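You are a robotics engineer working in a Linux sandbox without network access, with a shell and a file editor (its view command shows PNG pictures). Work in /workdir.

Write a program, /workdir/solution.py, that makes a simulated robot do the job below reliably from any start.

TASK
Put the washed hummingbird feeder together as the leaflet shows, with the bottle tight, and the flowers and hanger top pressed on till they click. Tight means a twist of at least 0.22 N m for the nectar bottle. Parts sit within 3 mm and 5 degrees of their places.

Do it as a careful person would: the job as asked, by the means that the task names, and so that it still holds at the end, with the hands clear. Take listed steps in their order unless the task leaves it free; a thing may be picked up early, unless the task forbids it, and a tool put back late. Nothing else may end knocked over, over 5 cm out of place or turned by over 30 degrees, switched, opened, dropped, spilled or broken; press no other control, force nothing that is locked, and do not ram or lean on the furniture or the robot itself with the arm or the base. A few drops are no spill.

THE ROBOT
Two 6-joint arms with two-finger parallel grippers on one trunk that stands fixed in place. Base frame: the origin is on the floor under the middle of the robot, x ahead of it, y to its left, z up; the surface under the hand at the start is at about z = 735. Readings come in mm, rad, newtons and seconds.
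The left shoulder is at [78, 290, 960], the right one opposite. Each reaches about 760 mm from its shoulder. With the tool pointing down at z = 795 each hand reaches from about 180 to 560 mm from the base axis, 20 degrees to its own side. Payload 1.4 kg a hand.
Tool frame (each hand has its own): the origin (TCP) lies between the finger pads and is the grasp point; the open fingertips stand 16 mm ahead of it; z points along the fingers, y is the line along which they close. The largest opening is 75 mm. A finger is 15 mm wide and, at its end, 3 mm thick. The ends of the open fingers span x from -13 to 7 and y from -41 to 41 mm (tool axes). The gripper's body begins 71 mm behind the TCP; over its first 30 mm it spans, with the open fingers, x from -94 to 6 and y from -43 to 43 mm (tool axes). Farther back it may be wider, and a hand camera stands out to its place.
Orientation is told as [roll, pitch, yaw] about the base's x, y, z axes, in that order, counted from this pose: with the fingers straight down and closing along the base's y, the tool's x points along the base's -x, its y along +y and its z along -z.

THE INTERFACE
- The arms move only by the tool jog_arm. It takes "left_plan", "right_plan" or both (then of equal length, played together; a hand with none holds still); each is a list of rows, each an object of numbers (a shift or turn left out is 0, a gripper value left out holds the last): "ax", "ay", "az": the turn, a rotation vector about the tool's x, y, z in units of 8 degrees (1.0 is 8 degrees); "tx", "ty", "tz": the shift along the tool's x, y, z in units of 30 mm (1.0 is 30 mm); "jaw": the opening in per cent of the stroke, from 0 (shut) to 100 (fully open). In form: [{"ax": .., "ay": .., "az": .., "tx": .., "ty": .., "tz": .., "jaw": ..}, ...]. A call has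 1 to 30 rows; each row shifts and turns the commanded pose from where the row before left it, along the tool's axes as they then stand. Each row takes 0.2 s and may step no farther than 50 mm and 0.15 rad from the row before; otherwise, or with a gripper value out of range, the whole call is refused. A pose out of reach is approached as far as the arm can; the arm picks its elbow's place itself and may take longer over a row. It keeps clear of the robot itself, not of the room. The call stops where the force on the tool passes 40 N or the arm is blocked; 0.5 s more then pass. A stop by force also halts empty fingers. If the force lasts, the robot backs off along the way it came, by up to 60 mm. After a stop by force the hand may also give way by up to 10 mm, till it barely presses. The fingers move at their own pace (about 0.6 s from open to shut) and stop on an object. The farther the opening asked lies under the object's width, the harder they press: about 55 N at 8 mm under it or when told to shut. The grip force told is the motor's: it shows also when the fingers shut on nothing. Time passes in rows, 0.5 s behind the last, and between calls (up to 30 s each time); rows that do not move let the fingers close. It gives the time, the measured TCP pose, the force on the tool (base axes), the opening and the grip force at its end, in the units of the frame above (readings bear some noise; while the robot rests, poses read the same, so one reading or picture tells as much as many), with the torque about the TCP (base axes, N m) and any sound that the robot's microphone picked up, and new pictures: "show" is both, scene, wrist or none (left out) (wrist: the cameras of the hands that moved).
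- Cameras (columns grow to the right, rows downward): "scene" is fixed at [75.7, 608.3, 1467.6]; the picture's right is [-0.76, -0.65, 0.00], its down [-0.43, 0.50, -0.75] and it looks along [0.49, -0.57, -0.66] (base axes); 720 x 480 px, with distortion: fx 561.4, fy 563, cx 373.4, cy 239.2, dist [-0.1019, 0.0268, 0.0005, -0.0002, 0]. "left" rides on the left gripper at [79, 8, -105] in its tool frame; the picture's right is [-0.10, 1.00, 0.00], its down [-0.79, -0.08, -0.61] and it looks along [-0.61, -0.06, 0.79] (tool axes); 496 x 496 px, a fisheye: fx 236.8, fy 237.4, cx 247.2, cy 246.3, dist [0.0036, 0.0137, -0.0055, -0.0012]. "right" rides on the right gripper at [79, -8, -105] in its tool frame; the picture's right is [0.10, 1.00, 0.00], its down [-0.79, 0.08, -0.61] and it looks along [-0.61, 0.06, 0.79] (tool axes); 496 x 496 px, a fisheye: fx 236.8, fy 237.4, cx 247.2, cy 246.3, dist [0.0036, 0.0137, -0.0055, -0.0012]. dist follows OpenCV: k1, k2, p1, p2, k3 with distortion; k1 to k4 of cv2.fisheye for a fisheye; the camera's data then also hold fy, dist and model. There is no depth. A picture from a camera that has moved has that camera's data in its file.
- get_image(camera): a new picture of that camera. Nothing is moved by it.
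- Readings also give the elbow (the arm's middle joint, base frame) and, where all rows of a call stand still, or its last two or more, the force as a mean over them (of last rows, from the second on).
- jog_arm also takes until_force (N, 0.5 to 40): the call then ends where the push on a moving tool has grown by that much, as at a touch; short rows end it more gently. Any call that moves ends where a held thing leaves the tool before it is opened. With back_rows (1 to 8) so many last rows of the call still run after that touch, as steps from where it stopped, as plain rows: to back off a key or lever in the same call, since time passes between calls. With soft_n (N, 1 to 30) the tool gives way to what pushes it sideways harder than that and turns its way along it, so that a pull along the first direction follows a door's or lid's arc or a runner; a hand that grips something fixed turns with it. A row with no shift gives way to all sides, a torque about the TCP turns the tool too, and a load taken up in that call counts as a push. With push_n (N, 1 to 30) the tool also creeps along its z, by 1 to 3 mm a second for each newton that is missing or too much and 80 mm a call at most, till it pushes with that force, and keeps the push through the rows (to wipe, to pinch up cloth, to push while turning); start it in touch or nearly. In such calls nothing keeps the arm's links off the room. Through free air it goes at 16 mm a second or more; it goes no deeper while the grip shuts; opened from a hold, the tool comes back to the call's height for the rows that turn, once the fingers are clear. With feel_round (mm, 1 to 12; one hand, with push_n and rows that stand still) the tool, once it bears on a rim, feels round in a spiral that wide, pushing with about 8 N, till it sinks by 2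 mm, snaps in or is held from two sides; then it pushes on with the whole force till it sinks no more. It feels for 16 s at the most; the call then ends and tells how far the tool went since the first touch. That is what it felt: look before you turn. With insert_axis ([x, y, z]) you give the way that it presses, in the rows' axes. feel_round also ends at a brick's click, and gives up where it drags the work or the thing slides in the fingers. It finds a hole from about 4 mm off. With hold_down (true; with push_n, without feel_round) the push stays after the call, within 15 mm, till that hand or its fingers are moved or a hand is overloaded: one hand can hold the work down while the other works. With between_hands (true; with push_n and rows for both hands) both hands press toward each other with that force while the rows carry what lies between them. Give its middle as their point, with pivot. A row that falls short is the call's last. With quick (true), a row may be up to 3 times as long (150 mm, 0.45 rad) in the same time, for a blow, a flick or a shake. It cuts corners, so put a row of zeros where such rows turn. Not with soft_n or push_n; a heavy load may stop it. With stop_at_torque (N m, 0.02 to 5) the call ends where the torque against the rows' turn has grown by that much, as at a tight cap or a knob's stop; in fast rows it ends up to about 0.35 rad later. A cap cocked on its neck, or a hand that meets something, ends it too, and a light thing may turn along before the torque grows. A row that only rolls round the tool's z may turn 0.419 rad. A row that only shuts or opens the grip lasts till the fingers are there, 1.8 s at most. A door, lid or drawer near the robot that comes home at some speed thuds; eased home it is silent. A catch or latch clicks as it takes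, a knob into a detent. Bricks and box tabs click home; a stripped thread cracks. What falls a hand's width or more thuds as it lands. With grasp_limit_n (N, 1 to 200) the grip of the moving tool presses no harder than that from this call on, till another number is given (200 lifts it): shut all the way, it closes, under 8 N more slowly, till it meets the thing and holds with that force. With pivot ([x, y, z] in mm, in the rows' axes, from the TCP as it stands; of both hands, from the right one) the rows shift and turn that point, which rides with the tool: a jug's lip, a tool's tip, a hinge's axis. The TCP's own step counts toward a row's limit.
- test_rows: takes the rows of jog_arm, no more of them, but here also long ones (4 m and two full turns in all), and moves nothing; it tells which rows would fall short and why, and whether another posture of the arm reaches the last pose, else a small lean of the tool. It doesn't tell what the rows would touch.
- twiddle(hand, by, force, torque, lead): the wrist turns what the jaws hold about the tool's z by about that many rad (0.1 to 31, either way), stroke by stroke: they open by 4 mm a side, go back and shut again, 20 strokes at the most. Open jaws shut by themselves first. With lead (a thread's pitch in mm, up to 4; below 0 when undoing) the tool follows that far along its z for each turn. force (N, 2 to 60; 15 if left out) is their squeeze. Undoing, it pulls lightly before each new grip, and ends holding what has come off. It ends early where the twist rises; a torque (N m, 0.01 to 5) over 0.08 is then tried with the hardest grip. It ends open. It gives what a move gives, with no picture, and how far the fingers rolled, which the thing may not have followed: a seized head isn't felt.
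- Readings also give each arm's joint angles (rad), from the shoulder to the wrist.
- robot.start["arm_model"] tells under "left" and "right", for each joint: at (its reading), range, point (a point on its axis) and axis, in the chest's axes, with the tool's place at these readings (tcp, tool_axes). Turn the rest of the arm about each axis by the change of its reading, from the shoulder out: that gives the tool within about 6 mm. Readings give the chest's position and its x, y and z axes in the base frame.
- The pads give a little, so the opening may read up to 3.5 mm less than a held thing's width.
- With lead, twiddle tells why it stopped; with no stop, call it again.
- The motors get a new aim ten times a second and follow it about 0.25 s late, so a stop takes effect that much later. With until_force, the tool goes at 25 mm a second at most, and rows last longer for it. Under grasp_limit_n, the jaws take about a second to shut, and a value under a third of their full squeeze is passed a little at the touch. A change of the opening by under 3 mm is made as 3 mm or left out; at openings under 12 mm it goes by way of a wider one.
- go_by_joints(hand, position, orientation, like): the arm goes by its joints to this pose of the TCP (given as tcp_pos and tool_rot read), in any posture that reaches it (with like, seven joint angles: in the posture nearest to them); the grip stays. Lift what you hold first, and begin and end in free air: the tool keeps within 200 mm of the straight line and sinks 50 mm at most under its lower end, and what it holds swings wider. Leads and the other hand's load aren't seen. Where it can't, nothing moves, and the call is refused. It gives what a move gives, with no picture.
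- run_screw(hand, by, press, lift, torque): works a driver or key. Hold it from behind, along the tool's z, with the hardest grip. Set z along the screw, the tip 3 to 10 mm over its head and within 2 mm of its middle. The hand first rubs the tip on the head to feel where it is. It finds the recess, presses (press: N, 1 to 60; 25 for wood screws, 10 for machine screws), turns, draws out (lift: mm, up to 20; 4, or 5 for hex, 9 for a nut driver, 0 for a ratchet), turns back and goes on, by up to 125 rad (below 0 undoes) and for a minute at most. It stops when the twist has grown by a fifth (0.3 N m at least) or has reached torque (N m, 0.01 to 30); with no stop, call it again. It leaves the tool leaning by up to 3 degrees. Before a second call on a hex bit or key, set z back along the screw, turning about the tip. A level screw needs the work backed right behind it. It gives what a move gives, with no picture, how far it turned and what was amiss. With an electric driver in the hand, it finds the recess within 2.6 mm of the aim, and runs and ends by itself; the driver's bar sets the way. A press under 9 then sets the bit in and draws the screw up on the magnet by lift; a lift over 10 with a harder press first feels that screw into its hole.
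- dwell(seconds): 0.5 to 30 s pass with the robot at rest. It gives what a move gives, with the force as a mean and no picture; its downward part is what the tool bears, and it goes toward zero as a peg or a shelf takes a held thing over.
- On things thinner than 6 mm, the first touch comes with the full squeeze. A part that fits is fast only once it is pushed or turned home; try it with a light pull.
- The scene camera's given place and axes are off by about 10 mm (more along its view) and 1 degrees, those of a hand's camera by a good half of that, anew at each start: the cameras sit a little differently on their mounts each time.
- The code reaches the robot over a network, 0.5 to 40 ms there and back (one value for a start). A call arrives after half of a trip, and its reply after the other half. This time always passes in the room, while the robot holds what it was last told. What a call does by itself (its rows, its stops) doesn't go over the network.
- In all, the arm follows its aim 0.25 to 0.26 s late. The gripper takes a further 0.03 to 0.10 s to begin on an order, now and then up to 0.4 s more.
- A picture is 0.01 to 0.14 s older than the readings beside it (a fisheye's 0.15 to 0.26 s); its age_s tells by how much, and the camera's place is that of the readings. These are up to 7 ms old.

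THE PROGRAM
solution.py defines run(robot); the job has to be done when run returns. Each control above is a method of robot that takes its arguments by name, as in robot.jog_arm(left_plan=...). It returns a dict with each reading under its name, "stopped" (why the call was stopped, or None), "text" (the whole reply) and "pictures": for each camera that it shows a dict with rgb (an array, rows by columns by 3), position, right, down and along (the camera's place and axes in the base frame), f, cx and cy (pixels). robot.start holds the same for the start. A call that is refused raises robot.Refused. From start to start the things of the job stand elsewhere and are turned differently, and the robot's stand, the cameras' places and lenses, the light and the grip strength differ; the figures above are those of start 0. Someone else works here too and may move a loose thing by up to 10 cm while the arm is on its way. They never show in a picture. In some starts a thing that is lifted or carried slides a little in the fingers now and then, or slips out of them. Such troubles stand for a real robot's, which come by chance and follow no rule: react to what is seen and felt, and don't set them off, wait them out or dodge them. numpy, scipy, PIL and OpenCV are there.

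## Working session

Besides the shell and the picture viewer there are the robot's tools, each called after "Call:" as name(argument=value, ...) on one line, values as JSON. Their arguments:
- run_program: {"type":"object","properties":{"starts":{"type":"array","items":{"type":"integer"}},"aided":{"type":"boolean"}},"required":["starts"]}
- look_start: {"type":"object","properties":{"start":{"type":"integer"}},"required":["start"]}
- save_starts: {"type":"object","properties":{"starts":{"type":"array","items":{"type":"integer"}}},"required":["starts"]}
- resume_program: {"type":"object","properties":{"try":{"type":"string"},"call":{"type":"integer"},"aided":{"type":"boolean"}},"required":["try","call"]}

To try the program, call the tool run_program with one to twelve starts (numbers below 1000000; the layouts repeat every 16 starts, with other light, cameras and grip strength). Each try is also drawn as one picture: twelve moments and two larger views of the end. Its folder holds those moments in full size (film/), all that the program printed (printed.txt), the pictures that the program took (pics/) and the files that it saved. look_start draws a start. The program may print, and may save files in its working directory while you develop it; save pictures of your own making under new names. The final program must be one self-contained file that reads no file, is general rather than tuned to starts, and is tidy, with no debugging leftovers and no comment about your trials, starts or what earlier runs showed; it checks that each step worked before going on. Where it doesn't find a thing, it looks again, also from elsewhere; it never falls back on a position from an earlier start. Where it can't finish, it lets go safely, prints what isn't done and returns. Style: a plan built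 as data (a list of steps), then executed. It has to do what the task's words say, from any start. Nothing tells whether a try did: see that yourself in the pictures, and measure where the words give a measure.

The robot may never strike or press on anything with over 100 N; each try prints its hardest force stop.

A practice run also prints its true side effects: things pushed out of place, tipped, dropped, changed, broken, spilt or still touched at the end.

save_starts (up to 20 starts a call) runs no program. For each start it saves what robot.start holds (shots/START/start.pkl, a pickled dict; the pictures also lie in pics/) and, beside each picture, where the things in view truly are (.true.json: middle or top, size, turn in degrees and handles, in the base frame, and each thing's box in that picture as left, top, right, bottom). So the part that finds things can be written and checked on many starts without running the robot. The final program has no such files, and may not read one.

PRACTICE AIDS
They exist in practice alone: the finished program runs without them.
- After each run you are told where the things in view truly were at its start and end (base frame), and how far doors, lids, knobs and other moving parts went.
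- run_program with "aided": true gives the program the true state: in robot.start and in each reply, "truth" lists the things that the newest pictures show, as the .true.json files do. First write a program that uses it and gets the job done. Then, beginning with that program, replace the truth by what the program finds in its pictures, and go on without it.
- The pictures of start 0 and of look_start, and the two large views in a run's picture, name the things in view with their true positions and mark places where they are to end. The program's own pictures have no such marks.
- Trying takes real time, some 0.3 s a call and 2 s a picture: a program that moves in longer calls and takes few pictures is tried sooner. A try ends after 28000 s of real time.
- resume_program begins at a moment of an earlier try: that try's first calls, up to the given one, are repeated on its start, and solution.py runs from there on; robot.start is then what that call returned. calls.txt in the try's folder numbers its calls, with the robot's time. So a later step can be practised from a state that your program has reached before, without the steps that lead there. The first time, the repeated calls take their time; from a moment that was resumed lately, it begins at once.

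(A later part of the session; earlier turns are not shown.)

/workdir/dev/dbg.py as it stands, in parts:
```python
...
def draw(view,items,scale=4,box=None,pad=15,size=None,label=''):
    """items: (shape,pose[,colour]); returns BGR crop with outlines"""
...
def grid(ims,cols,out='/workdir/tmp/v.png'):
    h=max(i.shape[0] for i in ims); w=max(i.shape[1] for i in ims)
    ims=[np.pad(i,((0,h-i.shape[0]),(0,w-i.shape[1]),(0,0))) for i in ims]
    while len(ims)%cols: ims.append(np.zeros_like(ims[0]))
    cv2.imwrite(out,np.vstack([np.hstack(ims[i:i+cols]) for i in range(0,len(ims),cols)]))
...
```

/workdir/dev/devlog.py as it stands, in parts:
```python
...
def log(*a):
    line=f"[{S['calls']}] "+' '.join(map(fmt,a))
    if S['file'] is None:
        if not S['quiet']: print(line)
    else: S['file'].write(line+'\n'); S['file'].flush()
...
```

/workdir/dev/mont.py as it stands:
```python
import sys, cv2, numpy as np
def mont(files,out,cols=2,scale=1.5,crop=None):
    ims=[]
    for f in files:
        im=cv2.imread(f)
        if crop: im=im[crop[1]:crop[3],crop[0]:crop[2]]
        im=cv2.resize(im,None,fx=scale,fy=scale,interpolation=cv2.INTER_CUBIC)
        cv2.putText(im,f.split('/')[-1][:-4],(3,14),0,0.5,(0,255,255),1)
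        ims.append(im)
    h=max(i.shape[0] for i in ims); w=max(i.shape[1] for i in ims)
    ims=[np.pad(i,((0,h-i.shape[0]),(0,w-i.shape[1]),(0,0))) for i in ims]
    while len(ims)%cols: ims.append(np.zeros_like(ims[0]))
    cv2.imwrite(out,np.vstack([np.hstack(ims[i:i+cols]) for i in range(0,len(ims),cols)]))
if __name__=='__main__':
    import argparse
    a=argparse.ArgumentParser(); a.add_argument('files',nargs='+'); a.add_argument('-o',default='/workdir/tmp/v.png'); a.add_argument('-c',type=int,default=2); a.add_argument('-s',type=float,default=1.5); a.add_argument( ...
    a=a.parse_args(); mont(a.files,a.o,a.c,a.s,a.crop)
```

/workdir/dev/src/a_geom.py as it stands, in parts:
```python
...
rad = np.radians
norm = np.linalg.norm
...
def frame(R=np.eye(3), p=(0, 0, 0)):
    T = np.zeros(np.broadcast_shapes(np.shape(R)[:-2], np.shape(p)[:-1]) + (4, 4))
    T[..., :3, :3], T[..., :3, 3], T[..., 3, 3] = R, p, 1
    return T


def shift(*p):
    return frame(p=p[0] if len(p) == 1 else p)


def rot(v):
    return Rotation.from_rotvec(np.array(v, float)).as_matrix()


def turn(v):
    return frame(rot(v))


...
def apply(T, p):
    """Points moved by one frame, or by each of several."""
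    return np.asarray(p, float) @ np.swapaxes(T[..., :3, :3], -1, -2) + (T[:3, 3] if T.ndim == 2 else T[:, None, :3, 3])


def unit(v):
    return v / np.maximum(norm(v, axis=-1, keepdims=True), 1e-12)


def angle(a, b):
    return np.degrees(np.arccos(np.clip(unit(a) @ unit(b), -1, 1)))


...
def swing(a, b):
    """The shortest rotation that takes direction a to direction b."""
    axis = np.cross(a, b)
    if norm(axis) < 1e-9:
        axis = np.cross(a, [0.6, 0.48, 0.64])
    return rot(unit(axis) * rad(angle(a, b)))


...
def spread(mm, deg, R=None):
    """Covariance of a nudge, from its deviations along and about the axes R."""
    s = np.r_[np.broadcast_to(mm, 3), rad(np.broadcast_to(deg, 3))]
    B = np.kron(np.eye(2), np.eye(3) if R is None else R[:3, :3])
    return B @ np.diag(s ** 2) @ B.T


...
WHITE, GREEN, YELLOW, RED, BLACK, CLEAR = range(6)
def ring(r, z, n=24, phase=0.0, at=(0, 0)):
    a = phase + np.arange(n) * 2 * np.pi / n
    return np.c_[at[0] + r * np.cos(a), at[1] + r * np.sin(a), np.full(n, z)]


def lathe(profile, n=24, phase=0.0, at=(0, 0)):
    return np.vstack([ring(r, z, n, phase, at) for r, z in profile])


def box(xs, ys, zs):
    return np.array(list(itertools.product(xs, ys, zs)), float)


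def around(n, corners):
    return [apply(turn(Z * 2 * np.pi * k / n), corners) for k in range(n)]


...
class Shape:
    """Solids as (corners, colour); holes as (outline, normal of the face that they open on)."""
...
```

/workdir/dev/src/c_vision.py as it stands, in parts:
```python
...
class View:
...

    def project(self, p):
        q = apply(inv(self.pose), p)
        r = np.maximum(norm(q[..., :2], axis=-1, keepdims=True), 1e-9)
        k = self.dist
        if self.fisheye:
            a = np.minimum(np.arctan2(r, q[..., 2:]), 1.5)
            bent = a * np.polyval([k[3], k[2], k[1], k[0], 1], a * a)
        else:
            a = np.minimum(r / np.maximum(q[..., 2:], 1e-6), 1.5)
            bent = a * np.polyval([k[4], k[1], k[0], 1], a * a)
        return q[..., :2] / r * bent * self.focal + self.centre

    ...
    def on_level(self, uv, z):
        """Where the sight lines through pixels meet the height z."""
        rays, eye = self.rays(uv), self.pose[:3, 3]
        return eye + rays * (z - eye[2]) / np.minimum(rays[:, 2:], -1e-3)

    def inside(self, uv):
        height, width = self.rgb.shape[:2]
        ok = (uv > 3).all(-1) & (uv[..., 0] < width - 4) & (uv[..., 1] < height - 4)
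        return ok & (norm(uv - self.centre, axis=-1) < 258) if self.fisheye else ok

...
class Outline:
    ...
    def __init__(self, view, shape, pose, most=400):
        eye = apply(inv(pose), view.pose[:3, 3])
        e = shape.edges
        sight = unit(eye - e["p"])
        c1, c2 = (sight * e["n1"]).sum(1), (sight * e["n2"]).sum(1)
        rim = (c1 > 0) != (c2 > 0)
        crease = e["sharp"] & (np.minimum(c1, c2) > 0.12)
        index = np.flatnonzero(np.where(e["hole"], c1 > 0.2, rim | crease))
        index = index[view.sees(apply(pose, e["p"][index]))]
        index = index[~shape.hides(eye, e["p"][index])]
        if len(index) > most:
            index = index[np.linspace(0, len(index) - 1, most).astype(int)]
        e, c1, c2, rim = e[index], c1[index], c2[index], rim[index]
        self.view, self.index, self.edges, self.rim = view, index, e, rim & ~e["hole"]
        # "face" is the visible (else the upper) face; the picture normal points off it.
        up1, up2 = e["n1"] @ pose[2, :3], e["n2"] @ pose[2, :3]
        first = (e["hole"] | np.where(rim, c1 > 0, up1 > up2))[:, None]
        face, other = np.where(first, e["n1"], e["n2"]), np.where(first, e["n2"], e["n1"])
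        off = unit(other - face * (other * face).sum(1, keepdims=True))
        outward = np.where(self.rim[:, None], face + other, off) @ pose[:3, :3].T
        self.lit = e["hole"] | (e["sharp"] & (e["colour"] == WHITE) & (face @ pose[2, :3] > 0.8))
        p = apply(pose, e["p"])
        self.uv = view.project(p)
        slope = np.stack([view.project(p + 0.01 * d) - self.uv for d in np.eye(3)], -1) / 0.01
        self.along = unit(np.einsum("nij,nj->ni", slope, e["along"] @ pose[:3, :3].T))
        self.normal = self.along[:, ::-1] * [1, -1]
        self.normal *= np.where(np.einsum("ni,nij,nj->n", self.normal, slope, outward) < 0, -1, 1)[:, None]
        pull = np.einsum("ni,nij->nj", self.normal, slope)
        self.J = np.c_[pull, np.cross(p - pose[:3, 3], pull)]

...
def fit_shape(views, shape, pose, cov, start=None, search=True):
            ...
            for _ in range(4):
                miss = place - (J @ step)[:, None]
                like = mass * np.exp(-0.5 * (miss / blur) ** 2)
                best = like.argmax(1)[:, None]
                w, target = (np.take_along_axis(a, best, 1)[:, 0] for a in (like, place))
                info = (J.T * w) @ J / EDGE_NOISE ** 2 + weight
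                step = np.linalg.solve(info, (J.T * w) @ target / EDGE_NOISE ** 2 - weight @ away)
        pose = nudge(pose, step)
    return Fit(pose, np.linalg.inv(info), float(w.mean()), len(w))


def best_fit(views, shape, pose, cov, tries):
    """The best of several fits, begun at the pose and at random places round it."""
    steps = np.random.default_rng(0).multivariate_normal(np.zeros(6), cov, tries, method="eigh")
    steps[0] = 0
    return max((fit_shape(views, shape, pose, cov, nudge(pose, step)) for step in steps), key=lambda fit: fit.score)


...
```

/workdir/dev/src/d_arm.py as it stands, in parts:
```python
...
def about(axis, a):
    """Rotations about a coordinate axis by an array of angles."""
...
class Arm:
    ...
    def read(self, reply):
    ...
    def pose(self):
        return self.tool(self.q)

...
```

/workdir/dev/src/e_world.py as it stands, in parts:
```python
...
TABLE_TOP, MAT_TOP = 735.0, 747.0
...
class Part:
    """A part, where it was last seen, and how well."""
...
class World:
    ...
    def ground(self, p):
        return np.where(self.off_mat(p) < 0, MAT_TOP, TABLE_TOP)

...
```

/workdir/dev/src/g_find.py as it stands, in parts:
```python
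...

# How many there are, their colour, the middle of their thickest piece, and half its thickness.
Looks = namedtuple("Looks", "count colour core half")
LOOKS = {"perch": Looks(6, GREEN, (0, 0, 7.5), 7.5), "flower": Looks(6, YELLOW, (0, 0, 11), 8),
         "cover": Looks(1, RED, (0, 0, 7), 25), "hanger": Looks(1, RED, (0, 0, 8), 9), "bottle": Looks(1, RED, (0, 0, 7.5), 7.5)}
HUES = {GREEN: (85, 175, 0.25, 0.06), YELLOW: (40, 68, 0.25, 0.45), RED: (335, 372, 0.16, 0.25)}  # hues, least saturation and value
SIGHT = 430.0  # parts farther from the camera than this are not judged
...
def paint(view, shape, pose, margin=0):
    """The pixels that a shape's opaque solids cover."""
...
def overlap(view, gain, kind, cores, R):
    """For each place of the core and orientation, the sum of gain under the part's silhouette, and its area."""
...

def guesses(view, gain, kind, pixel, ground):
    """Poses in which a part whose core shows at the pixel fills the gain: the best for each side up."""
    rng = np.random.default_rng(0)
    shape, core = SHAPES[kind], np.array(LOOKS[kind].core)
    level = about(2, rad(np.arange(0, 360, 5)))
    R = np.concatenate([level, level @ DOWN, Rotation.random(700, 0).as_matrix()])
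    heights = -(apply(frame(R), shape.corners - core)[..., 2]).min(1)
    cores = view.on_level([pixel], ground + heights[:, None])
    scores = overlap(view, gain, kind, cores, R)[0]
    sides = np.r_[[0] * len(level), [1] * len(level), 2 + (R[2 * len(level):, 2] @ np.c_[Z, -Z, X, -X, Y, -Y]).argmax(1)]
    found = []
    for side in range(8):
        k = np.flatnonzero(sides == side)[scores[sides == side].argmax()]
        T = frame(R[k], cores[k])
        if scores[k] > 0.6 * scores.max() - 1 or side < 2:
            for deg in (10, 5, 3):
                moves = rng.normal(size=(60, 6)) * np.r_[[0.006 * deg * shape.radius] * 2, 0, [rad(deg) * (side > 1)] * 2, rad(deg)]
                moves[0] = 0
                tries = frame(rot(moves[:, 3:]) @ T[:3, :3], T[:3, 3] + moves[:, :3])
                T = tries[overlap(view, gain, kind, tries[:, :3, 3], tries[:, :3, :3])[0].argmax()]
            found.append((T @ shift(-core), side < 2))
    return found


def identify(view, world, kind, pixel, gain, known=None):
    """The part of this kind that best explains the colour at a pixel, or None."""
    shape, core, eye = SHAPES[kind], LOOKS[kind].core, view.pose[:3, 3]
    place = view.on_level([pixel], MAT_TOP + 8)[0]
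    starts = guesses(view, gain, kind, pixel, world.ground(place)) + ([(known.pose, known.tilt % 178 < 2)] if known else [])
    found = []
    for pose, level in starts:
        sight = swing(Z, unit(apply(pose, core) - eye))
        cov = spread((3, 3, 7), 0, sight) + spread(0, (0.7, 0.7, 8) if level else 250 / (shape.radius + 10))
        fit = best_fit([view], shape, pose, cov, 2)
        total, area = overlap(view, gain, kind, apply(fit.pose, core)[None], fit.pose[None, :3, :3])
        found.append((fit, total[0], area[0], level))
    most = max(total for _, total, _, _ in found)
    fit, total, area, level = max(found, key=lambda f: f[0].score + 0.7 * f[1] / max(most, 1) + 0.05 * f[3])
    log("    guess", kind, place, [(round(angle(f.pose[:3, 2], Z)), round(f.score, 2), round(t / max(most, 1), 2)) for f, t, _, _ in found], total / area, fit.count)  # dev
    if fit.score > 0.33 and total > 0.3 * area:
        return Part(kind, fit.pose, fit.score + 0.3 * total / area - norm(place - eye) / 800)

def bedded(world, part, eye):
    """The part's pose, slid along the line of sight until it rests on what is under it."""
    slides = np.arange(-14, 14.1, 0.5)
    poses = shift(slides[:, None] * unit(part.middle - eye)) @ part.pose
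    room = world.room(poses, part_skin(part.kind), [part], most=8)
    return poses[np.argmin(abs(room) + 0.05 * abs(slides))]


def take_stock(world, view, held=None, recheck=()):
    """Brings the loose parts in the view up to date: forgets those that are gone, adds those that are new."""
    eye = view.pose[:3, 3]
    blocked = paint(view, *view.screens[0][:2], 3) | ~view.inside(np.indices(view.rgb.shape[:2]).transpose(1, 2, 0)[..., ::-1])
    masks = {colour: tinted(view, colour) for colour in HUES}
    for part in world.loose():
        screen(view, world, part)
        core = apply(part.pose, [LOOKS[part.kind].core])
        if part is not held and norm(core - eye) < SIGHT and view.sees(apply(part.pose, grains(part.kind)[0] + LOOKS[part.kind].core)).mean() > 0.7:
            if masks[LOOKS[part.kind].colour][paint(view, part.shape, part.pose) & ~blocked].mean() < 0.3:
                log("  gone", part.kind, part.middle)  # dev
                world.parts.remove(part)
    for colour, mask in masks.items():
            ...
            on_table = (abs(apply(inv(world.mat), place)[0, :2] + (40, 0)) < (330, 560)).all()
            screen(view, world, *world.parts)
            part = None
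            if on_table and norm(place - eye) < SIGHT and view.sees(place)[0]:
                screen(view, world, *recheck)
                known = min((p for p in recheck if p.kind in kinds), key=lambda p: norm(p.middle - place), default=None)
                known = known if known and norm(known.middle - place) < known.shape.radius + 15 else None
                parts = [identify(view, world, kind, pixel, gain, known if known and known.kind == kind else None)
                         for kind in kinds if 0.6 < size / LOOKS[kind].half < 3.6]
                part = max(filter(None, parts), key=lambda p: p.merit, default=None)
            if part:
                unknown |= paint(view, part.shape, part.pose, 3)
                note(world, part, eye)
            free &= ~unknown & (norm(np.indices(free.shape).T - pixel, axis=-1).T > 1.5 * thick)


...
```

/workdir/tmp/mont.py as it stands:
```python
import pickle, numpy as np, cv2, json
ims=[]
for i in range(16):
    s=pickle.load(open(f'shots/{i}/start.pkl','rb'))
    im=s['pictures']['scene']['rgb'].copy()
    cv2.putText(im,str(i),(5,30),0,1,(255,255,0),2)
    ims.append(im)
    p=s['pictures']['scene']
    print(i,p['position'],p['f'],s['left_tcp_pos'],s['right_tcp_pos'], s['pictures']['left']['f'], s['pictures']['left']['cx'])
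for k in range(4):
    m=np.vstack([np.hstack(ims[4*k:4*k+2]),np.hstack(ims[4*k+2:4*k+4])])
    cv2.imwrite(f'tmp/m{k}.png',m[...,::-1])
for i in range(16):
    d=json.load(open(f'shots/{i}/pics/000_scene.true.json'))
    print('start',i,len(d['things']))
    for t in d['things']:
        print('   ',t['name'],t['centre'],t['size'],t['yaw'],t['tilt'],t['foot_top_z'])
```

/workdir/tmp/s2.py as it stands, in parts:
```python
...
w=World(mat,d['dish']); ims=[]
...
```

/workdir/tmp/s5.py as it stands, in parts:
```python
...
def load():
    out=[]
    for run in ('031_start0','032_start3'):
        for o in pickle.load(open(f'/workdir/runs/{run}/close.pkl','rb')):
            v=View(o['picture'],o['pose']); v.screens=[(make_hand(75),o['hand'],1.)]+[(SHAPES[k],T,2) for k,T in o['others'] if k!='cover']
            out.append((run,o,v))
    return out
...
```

View /workdir/tmp/v.png

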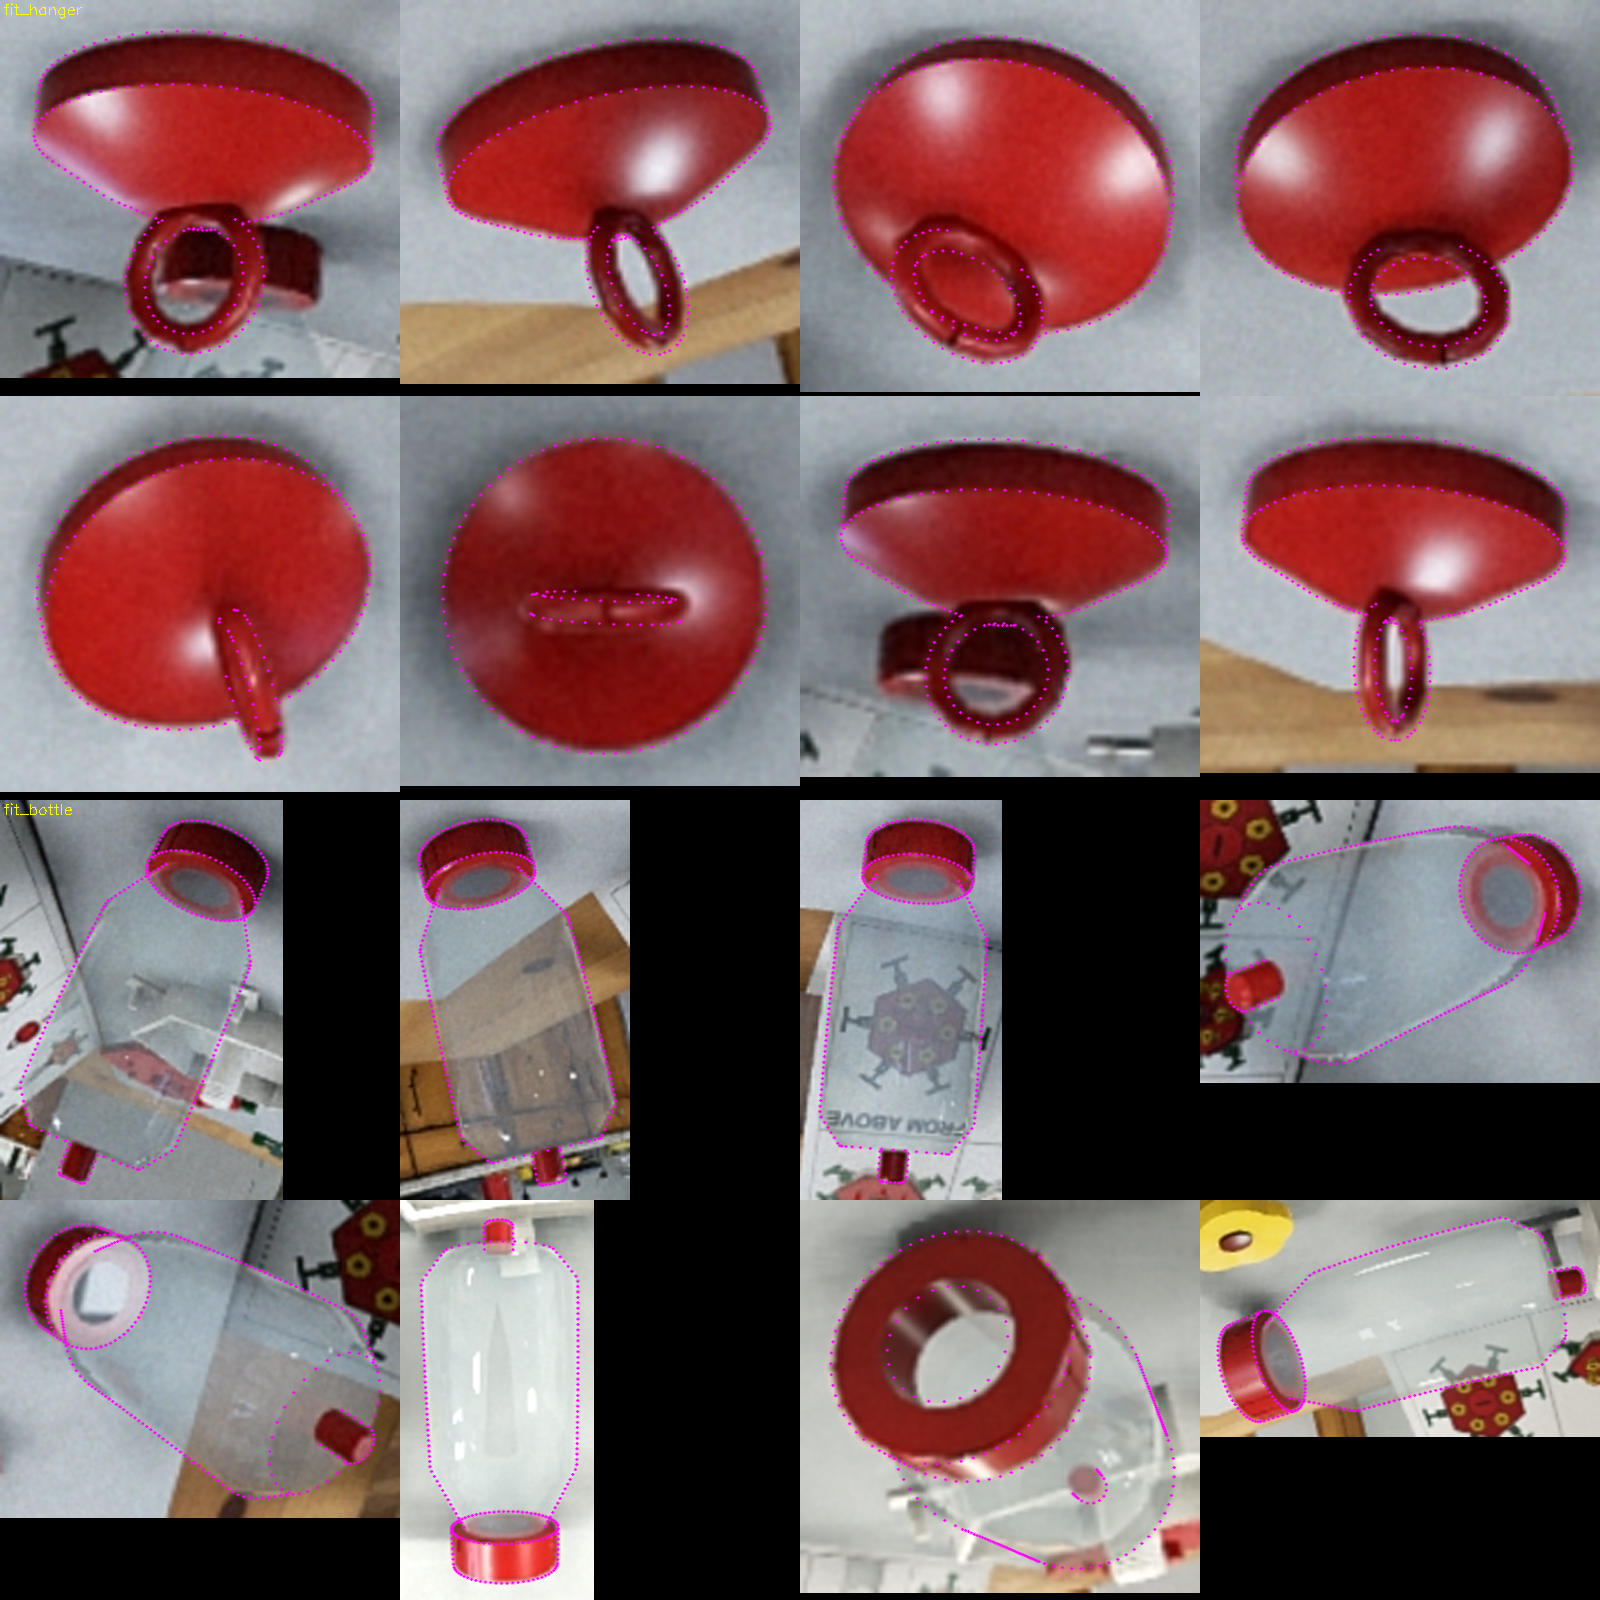

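```bash
cd /workdir && python - <<'E'
import sys; sys.path[:0]=['/workdir/dev/src','/workdir/dev','/workdir/tmp']
from s5 import *
L=load(); fits=pickle.load(open('tmp/closefit.pkl','rb')); ims=[]
for (r,o,v),F in zip(L,fits):
    if o['kind']=='cover' and F.score>.35:
        P=apply(F.pose,ring(47.1,14,6)); k=np.argmin(norm(P-v.pose[:3,3],axis=1)); c=v.project(P[k]); b=np.r_[c-22,c+22].astype(int)
        ims.append(dbg.draw(v,[(SHAPES['cover'],F.pose)],box=b,size=(266,266)))
dbg.grid(ims[:6],6,'tmp/v2.png')
E
python dev/mont.py tmp/v2.png tmp/fit_perch.png -c 1 -s 1
```

```text
(no output)
```

View /workdir/tmp/v.png

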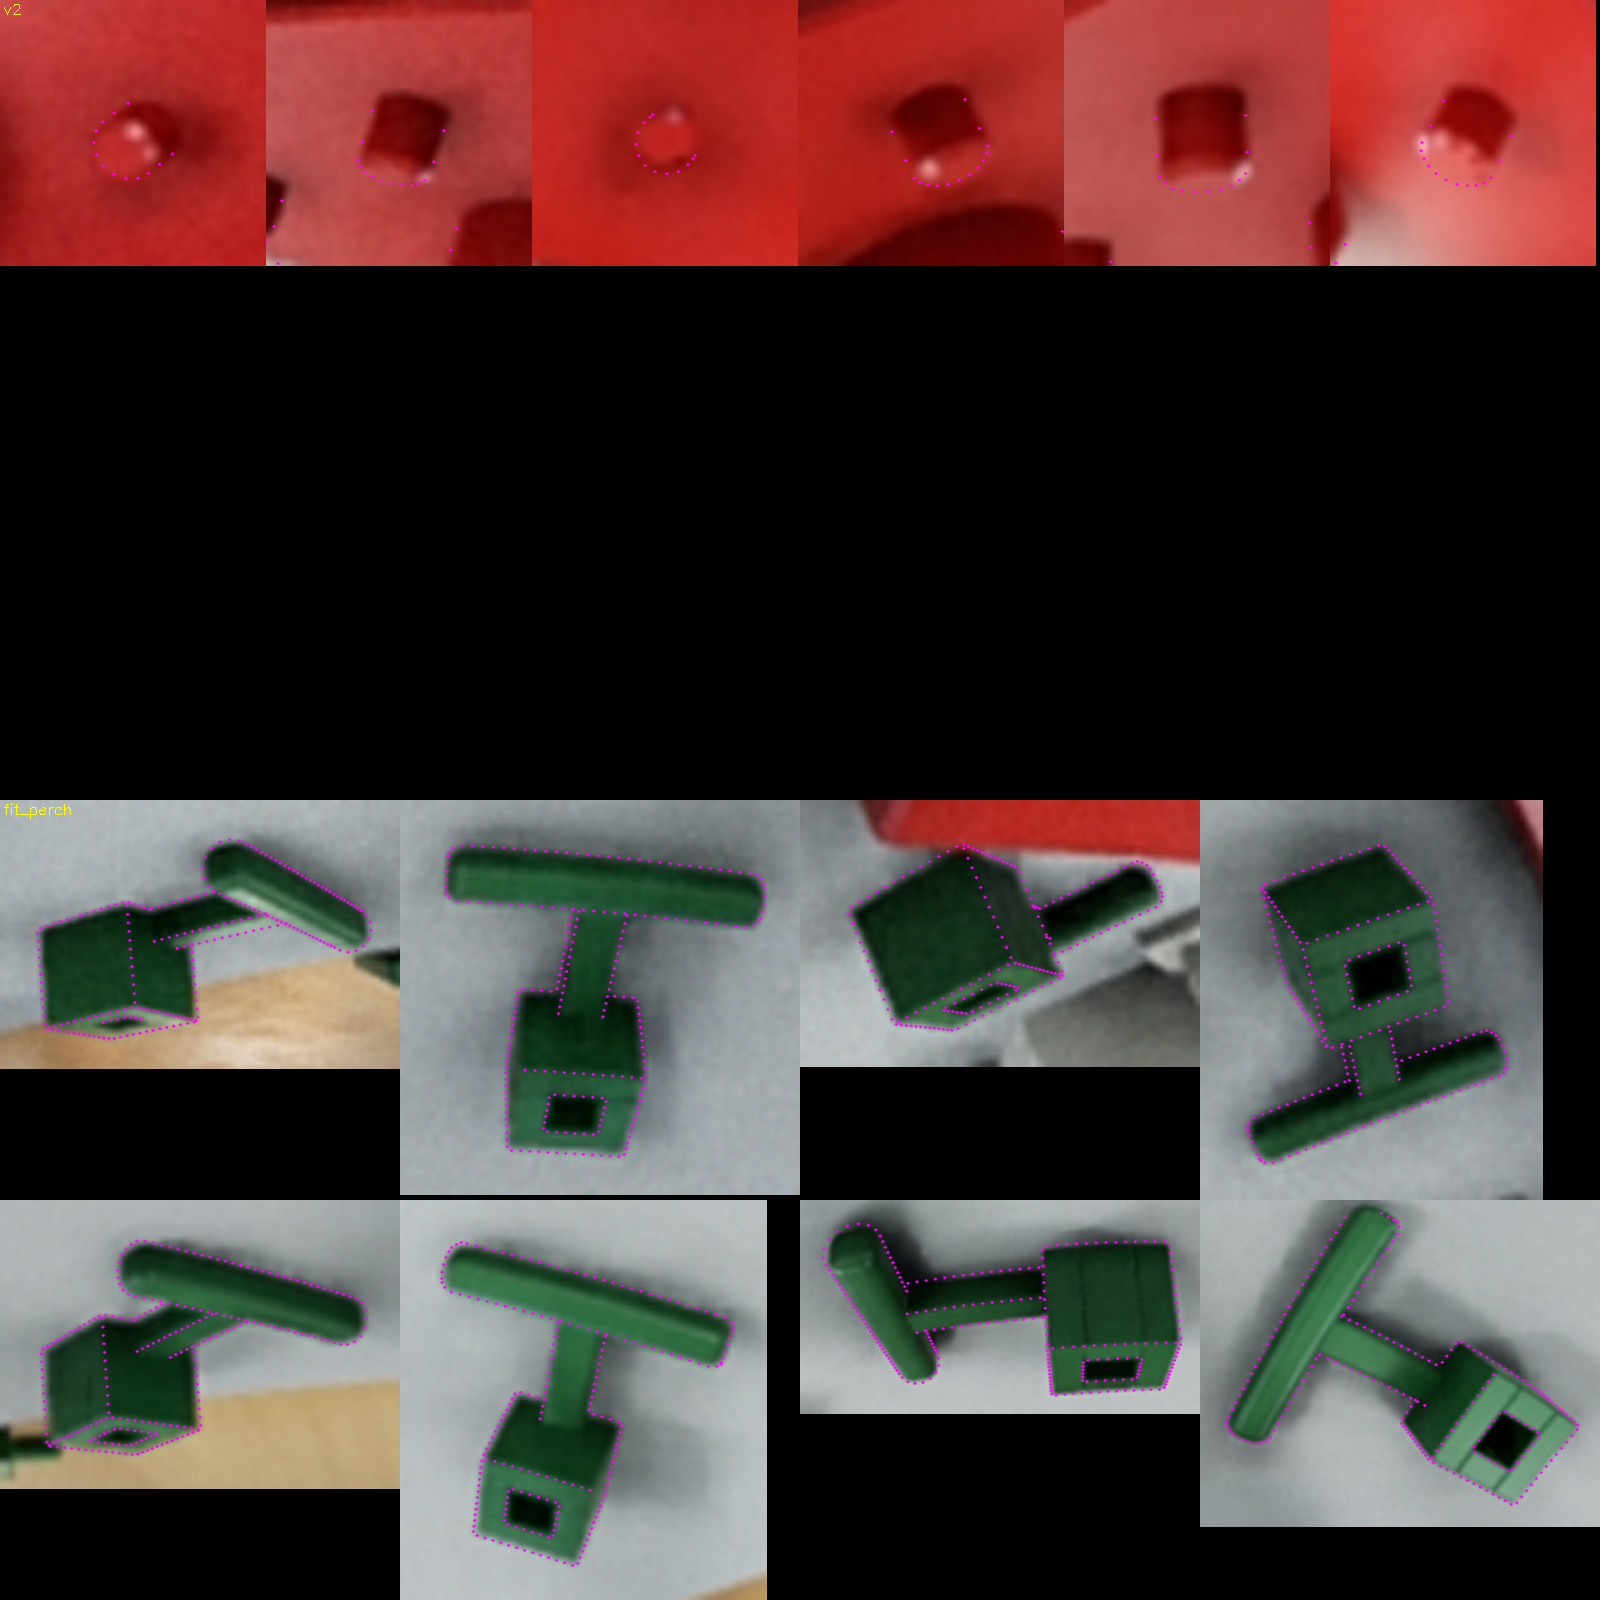

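```bash
cd /workdir && cat > dev/src/b_parts.py <<'E'
from a_geom import *  # dev
# The parts. Each has its origin at the middle of its underside, with z up as it is assembled.

HEX = 1 / np.cos(np.pi / 6)
PEG_RADIUS, PIN_RADIUS = 80.0, 47.0


def make_dish():
    inner, outer = 61.8, 65.1
    wall = np.array([[r, s * r * np.tan(np.pi / 6), z] for r in (inner, outer) for s in (-1, 1) for z in (0, 25.1)])
    solids = [lathe([(inner * HEX, 0), (inner * HEX, 3)], 6, np.pi / 6), lathe([(10.9, 3), (10.9, 51.5), (9.9, 52.5)])]
    solids += around(6, wall) + around(6, box((outer, 90), (-7.9, 7.9), (0, 3.1)))
    solids += around(6, box((PEG_RADIUS - 2.8, PEG_RADIUS + 2.8), (-2.8, 2.8), (3.1, 19.2)))
    return Shape([(s, WHITE) for s in solids], step=2.5)


def make_cover():
    plate = lathe([(68.8 * HEX, 0), (68.8 * HEX, 9.2), (67.8 * HEX, 10.1)], 6, np.pi / 6)
    studs = [lathe([(18.9, 10.1), (18.9, 22)], 32), *around(6, lathe([(4, 10.1), (4, 17.2), (3.2, 18)], 16, at=(PIN_RADIUS, 0)))]
    feet = [ring(18.9, 10.1, 32), *around(6, ring(4, 10.1, 12, at=(PIN_RADIUS, 0)))]
    return Shape([(plate, RED)] + [(s, WHITE) for s in studs], [(h, Z) for h in (ring(11.8, 22), *feet)], step=2.5)


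def make_perch():
    bar = apply(shift(29.1, 0, 3.1) @ turn(X * np.pi / 2), lathe([(2.6, -18.7), (3.4, -17.9), (3.4, 17.9), (2.6, 18.7)], 16))
    solids = [box((-7.95, 7.95), (-7.95, 7.95), (0, 15)), box((7.95, 29.1), (-2.9, 2.9), (0.1, 5)), bar]
    holes = [(ring(3.65 * 2 ** 0.5, z, 4, np.pi / 4), n) for z, n in ((15, Z), (0, -Z))]
    return Shape([(s, GREEN) for s in solids], holes, step=1.2)


def make_flower():
    solids = [lathe([(9, 0), (9, 12.1)])] + around(5, lathe([(8.26, 12.1), (8.26, 16.6)], 36, at=(6.27, 0)))
    return Shape([(s, YELLOW) for s in solids], [(ring(4.4, 0), -Z), (ring(4.4, 16.6), Z)], step=1.2)


def make_bottle():
    solids = [(lathe([(21.2, 0), (21.2, 15.3)], 32), RED), (lathe([(5.1, 122), (5.1, 132.8), (4.1, 133.8)], 16), RED),
              (lathe([(16, 15.3), (28, 40.5), (28, 111), (20, 122)], 32), CLEAR)]
    return Shape(solids, [(ring(12, 0), -Z)])


def make_hanger():
    hoop = [apply(shift(0, 0, 30.4) @ turn(Y * k * np.pi / 8) @ shift(10, 0, 0), ring(2.4, 0, 12)) for k in range(17)]
    solids = [lathe([(28, 0), (28, 8.4), (17.6, 15.3), (5, 20.9)], 40)] + [np.vstack(pair) for pair in zip(hoop, hoop[1:])]
    return Shape([(s, RED) for s in solids], step=1.5, seam=0.12)


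SHAPES = {"dish": make_dish(), "cover": make_cover(), "perch": make_perch(),
          "flower": make_flower(), "bottle": make_bottle(), "hanger": make_hanger()}
E
python - <<'E'
p='/workdir/dev/src/c_vision.py'; s=open(p).read()
s=s.replace('''        if len(index) > most:
''','''        self.count = len(index)
        if len(index) > most:
''').replace('''float(w.mean()), len(w))''','''float(w.mean()), sum(o.count for o in outlines))''')
s=s.replace("+ 8\n\n\n    def project","+ 8\n\n    def project")
open(p,'w').write(s)
p='/workdir/dev/src/g_find.py'; s=open(p).read()
a=s.index('def guesses('); b=s.index('def bedded(')
s=s[:a]+'''def guesses(view, gain, kind, pixel, ground):
    """(pose, whether it rests flat) for the ways in which a part whose core shows at the pixel fills the gain."""
    rng = np.random.default_rng(0)
    shape, looks = SHAPES[kind], LOOKS[kind]
    flat = np.concatenate([about(2, rad(np.arange(0, 360, 5))) @ about(0, rad(tilt)) for tilt in looks.rests])
    R = np.concatenate([flat, Rotation.random(600, 0).as_matrix()])
    heights = -(apply(frame(R), shape.corners - looks.core)[..., 2]).min(1)
    cores = view.on_level([pixel], ground + heights[:, None])
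    scores = overlap(view, gain, kind, cores, R)[0]
    groups = np.rint(R[:, :, 2]) @ [1, 3, 9] + 30 * (np.arange(len(R)) < len(flat))
    leaders = sorted((np.flatnonzero(groups == g)[scores[groups == g].argmax()] for g in np.unique(groups)), key=lambda k: -scores[k])
    for k in [k for k in leaders if k < len(flat)][:4] + [k for k in leaders if k >= len(flat)][:5]:
        T, rests = frame(R[k], cores[k]), k < len(flat)
        for deg in (10, 5, 2.5):
            moves = rng.normal(size=(50, 6)) * np.r_[[0.4 * deg] * 2, 0, [rad(deg) * (not rests)] * 2, rad(deg)]
            moves[0] = 0
            R_new, at = rot(moves[:, 3:]) @ T[:3, :3], T[:3, 3] + moves[:, :3]
            best = overlap(view, gain, kind, at, R_new)[0].argmax()
            T = frame(R_new[best], at[best])
        yield T @ shift(np.negative(looks.core)), rests


def identify(view, world, kind, pixel, gain, known=None):
    """The part of this kind that best explains the colour at a pixel, or None."""
    shape, core, eye = SHAPES[kind], LOOKS[kind].core, view.pose[:3, 3]
    place = view.on_level([pixel], MAT_TOP + 8)[0]
    starts = list(guesses(view, gain, kind, pixel, world.ground(place)))
    if known:
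        starts.append((known.pose, known.tilt < 2))
    found = []
    for pose, rests in starts:
        spin = 20 * (kind in ROUND)
        cov = spread((3, 3, 6), 0, swing(Z, unit(apply(pose, core) - eye))) + spread(0, (0, 0, spin), pose)
        fit = best_fit([view], shape, pose, cov + spread(0, (0.7, 0.7, 5) if rests else 250 / (shape.radius + 10)), 3)
        total, area = overlap(view, gain, kind, apply(fit.pose, core)[None], fit.pose[None, :3, :3])
        found.append((fit, (fit.score - 0.25) * fit.count, total[0], area[0], rests))
    edges, colour = (max(1, *(f[k] for f in found)) for k in (1, 2))
    fit, _, total, area, _ = max(found, key=lambda f: f[1] / edges + f[0].score + 1.5 * f[2] / colour + 0.12 * f[4])
    log("    guess", kind, place, [(round(angle(f[0].pose[:3, 2], Z)), int(100 * f[0].score), int(100 * f[1] / edges), int(100 * f[2] / colour)) for f in found], total / area, fit.count)  # dev
    if fit.score > 0.35 and total > 0.1 * area:
        return Part(kind, fit.pose, fit.score + 0.2 * total / area - norm(place - eye) / 600)


'''+s[b:]
s=s.replace('''# How many there are, their colour, the middle of their thickest piece, and half its thickness.
Looks = namedtuple("Looks", "count colour core half")
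LOOKS = {"perch": Looks(6, GREEN, (0, 0, 7.5), 7.5), "flower": Looks(6, YELLOW, (0, 0, 11), 8),
         "cover": Looks(1, RED, (0, 0, 7), 25), "hanger": Looks(1, RED, (0, 0, 8), 9), "bottle": Looks(1, RED, (0, 0, 7.5), 7.5)}
''','''# How many there are, their colour, the middle of their thickest piece, how thick a patch of colour
# they make (from its middle to its edge), and the tilts at which they rest on flat ground.
Looks = namedtuple("Looks", "count colour core thick rests")
LOOKS = {
    "perch": Looks(6, GREEN, (0, 0, 7.5), (4, 13), (0,)),
    "flower": Looks(6, YELLOW, (0, 0, 11), (5, 18), (0, 65, 180)),
    "cover": Looks(1, RED, (0, 0, 7), (18, 90), (0, 180)),
    "hanger": Looks(1, RED, (0, 0, 8), (8, 33), (0,)),
    "bottle": Looks(1, RED, (0, 0, 7.5), (6, 26), (0, 90)),
}
ROUND = ("flower", "hanger", "bottle")
''')
s=s.replace("if 0.6 < size / LOOKS[kind].half < 3.6]","if LOOKS[kind].thick[0] < size < LOOKS[kind].thick[1]]")
s=s.replace("free &= ~unknown & (norm(np.indices(free.shape).T - pixel, axis=-1).T > 1.5 * thick)","free &= ~unknown & (norm(pixels - pixel, axis=-1) > 1.5 * thick)")
s=s.replace('''    blocked = paint(view, *view.screens[0][:2], 3) | ~view.inside(np.indices(view.rgb.shape[:2]).transpose(1, 2, 0)[..., ::-1])
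''','''    pixels = np.indices(view.rgb.shape[:2]).transpose(1, 2, 0)[..., ::-1]
    blocked = paint(view, *view.screens[0][:2], 3) | ~view.inside(pixels)
''').replace("GREEN: (85, 175, 0.25, 0.06)","GREEN: (75, 175, 0.17, 0.06)")
open(p,'w').write(s)
E
python tmp/s2.py 030_start3 v | grep -A1 "guess [bhc]" | grep -v "^--" | cut -c1-260; python tmp/s2.py 030_start3 | tail -18;  python tmp/s2.py 030_start0 | tail -18
```

```text
[0]     guess cover [623.8 188.6 755. ] [(179, 61, 61, 98), (1, 67, 100, 100), (179, 58, 51, 98), (1, 67, 99, 98), (127, 16, -17, 58), (129, 15, -20, 58), (54, 32, 10, 53)] 0.96 403
[0]   seen cover [640.1 183.3 756.7] 0.66 0.26 was -inf
[0]     guess cover [627.2 179.7 755. ] [(180, 90, 92, 98), (0, 70, 100, 99), (180, 90, 92, 98), (0, 70, 99, 100), (14, 17, -16, 84), (66, 19, -7, 56), (167, 21, -4, 84), (0, 70, 99, 99)] 0.98 257
[0]   seen cover [640.7 180.6 747.2] 179.63 0.59 was 0.26
[0]     guess cover [ 578.6 -252.7  755. ] [(0, 4, -8035, -475374), (180, 2, -5896, -521115), (50, 14, -2704, -149714), (81, 10, -3445, -143007), (134, 9, -3882, -117585), (118, 15, -2350, -70136), (47, 9, -4393, -103494)] -0.28 241
[0]     guess hanger [ 578.6 -252.7  755. ] [(0, 19, -83, 84), (83, 29, 60, 87), (130, 32, 100, 79), (81, 22, -39, 71), (135, 24, -1, 100), (52, 20, -64, 89)] 0.40 156
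[0]     guess bottle [ 578.6 -252.7  755. ] [(0, 17, -27, 98), (90, 50, 100, 100), (91, 31, 22, 86), (91, 30, 20, 90), (9, 22, -10, 91), (51, 31, 19, 91), (78, 20, -17, 85), (90, 50, 99, 98), (51, 28, 11, 93)] 0.77 277
[0]   seen bottle [ 575.  -204.9  770.7] 90.31 0.13 was -inf
[0]     guess cover [ 641.2 -442.3  755. ] [(0, 5, -7808, -279256), (180, 1, -6141, -375644), (145, 11, -3262, -71044), (48, 11, -3256, -100209), (139, 13, -2810, -66047), (82, 11, -3422, -104908), (99, 12, -3196, -121903)] -0.30 243
[0]     guess hanger [ 641.2 -442.3  755. ] [(0, 38, 37, 86), (12, 60, 100, 95), (77, 59, 84, 98), (77, 57, 82, 100), (166, 60, 87, 95), (115, 49, 72, 81)] 0.77 170
[0]     guess bottle [ 641.2 -442.3  755. ] [(89, 14, -2926, 88), (90, 15, -2576, 63), (90, 14, -2818, 68), (90, 16, -2231, 89), (97, 18, -1681, 82), (22, 21, -1118, 80), (114, 21, -819, 100), (81, 14, -2913, 88), (27, 22, -694, 81)] 0.62 301
[0]   seen hanger [ 653.7 -450.2  762.8] 12.45 0.20 was -inf
[0]     guess hanger [ 600.8 -279.5  755. ] [(0, 16, -200, -27), (115, 29, 100, 100), (72, 25, 4, 97), (93, 19, -138, 35), (58, 21, -75, 57), (138, 20, -130, 8)] 0.33 178
[0]     guess bottle [ 600.8 -279.5  755. ] [(90, 45, 47, 89), (89, 54, 100, 83), (90, 45, 48, 93), (95, 28, 9, 92), (89, 53, 95, 83), (67, 41, 32, 92), (90, 45, 46, 100), (78, 33, 13, 73), (115, 13, -33, 45), (89, 53, 98, 83)] 0.51 252
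[0]   seen bottle [ 579.1 -203.   773.6] 89.19 0.11 was 0.13
45.78185844421387
mat [569.8 -56.6 747. ] 0.0867610844041483 16 16
dish [2.8 0.5 0.2] tilt 0 0 yaw 120 0.0
perch [1.3 0.2 0.4] tilt 0 0 yaw 0 0.38
perch [-2.6  3.6  0.7] tilt 1 0 yaw 0 0.39
perch [ 1.8 -0.2  0.5] tilt 0 0 yaw 1 0.19
perch [-2.6  3.8  0.6] tilt 1 0 yaw 0 0.55
cover [-12.4   0.9  -1.3] tilt 180 0 yaw 99 0.59
perch [ 1.5 -0.1  0.3] tilt 0 0 yaw 1 0.41
perch [0.9 1.7 0.5] tilt 1 0 yaw 1 0.33
flower [-0.6 -0.9  0.5] tilt 0 0 yaw -161 0.39
flower [ 0.2 -1.5  0.5] tilt 0 0 yaw -91 0.44
flower [ 0.5 -1.   0.2] tilt 180 180 yaw 47 0.43
flower [2.6 0.7 0.5] tilt 0 0 yaw -162 0.44
flower [-1.  -2.6  0.2] tilt 0 0 yaw -93 0.29
flower [-0.4 -1.7  0.5] tilt 0 0 yaw -17 0.28
bottle [-4.2 -6.2  1.1] tilt 90 89 yaw -89 0.13
hanger [-0.2  0.1 -0.8] tilt 12 15 yaw 154 0.2
49.054874897003174
mat [569.8  -8.1 747. ] 0.17408230711138112 16 16
dish [1.8 1.  0.2] tilt 0 0 yaw -60 0.0
perch [ 1.8 -1.   0.9] tilt 1 0 yaw 0 0.4
perch [-1.8  1.3  0.7] tilt 1 0 yaw 0 0.23
perch [-1.3  2.3 -0.6] tilt 19 20 yaw -1 0.49
perch [-1.9  2.9  0.5] tilt 0 0 yaw 0 0.32
perch [1.3 0.4 0.5] tilt 1 0 yaw 0 0.29
cover [-10.9  -3.5  -1.9] tilt 179 0 yaw 104 0.53
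perch [0.9 3.9 0.5] tilt 1 0 yaw 0 0.44
flower [2.5 2.6 1.6] tilt 8 0 yaw -89 0.41
flower [-1.1 -0.5  0.2] tilt 0 0 yaw 52 0.46
flower [-0.3 -1.8  0.1] tilt 0 0 yaw 126 0.56
flower [-1.  -0.5  0.2] tilt 0 0 yaw -89 0.44
flower [-1.3 -0.6  0.3] tilt 0 0 yaw 54 0.35
flower [ 0.9 -0.5  0.4] tilt 0 0 yaw 55 0.47
hanger [ 0.9 -0.3 -0.5] tilt 0 0 yaw 164 0.43
bottle [0.3 0.3 0.2] tilt 1 0 yaw 133 0.2
```

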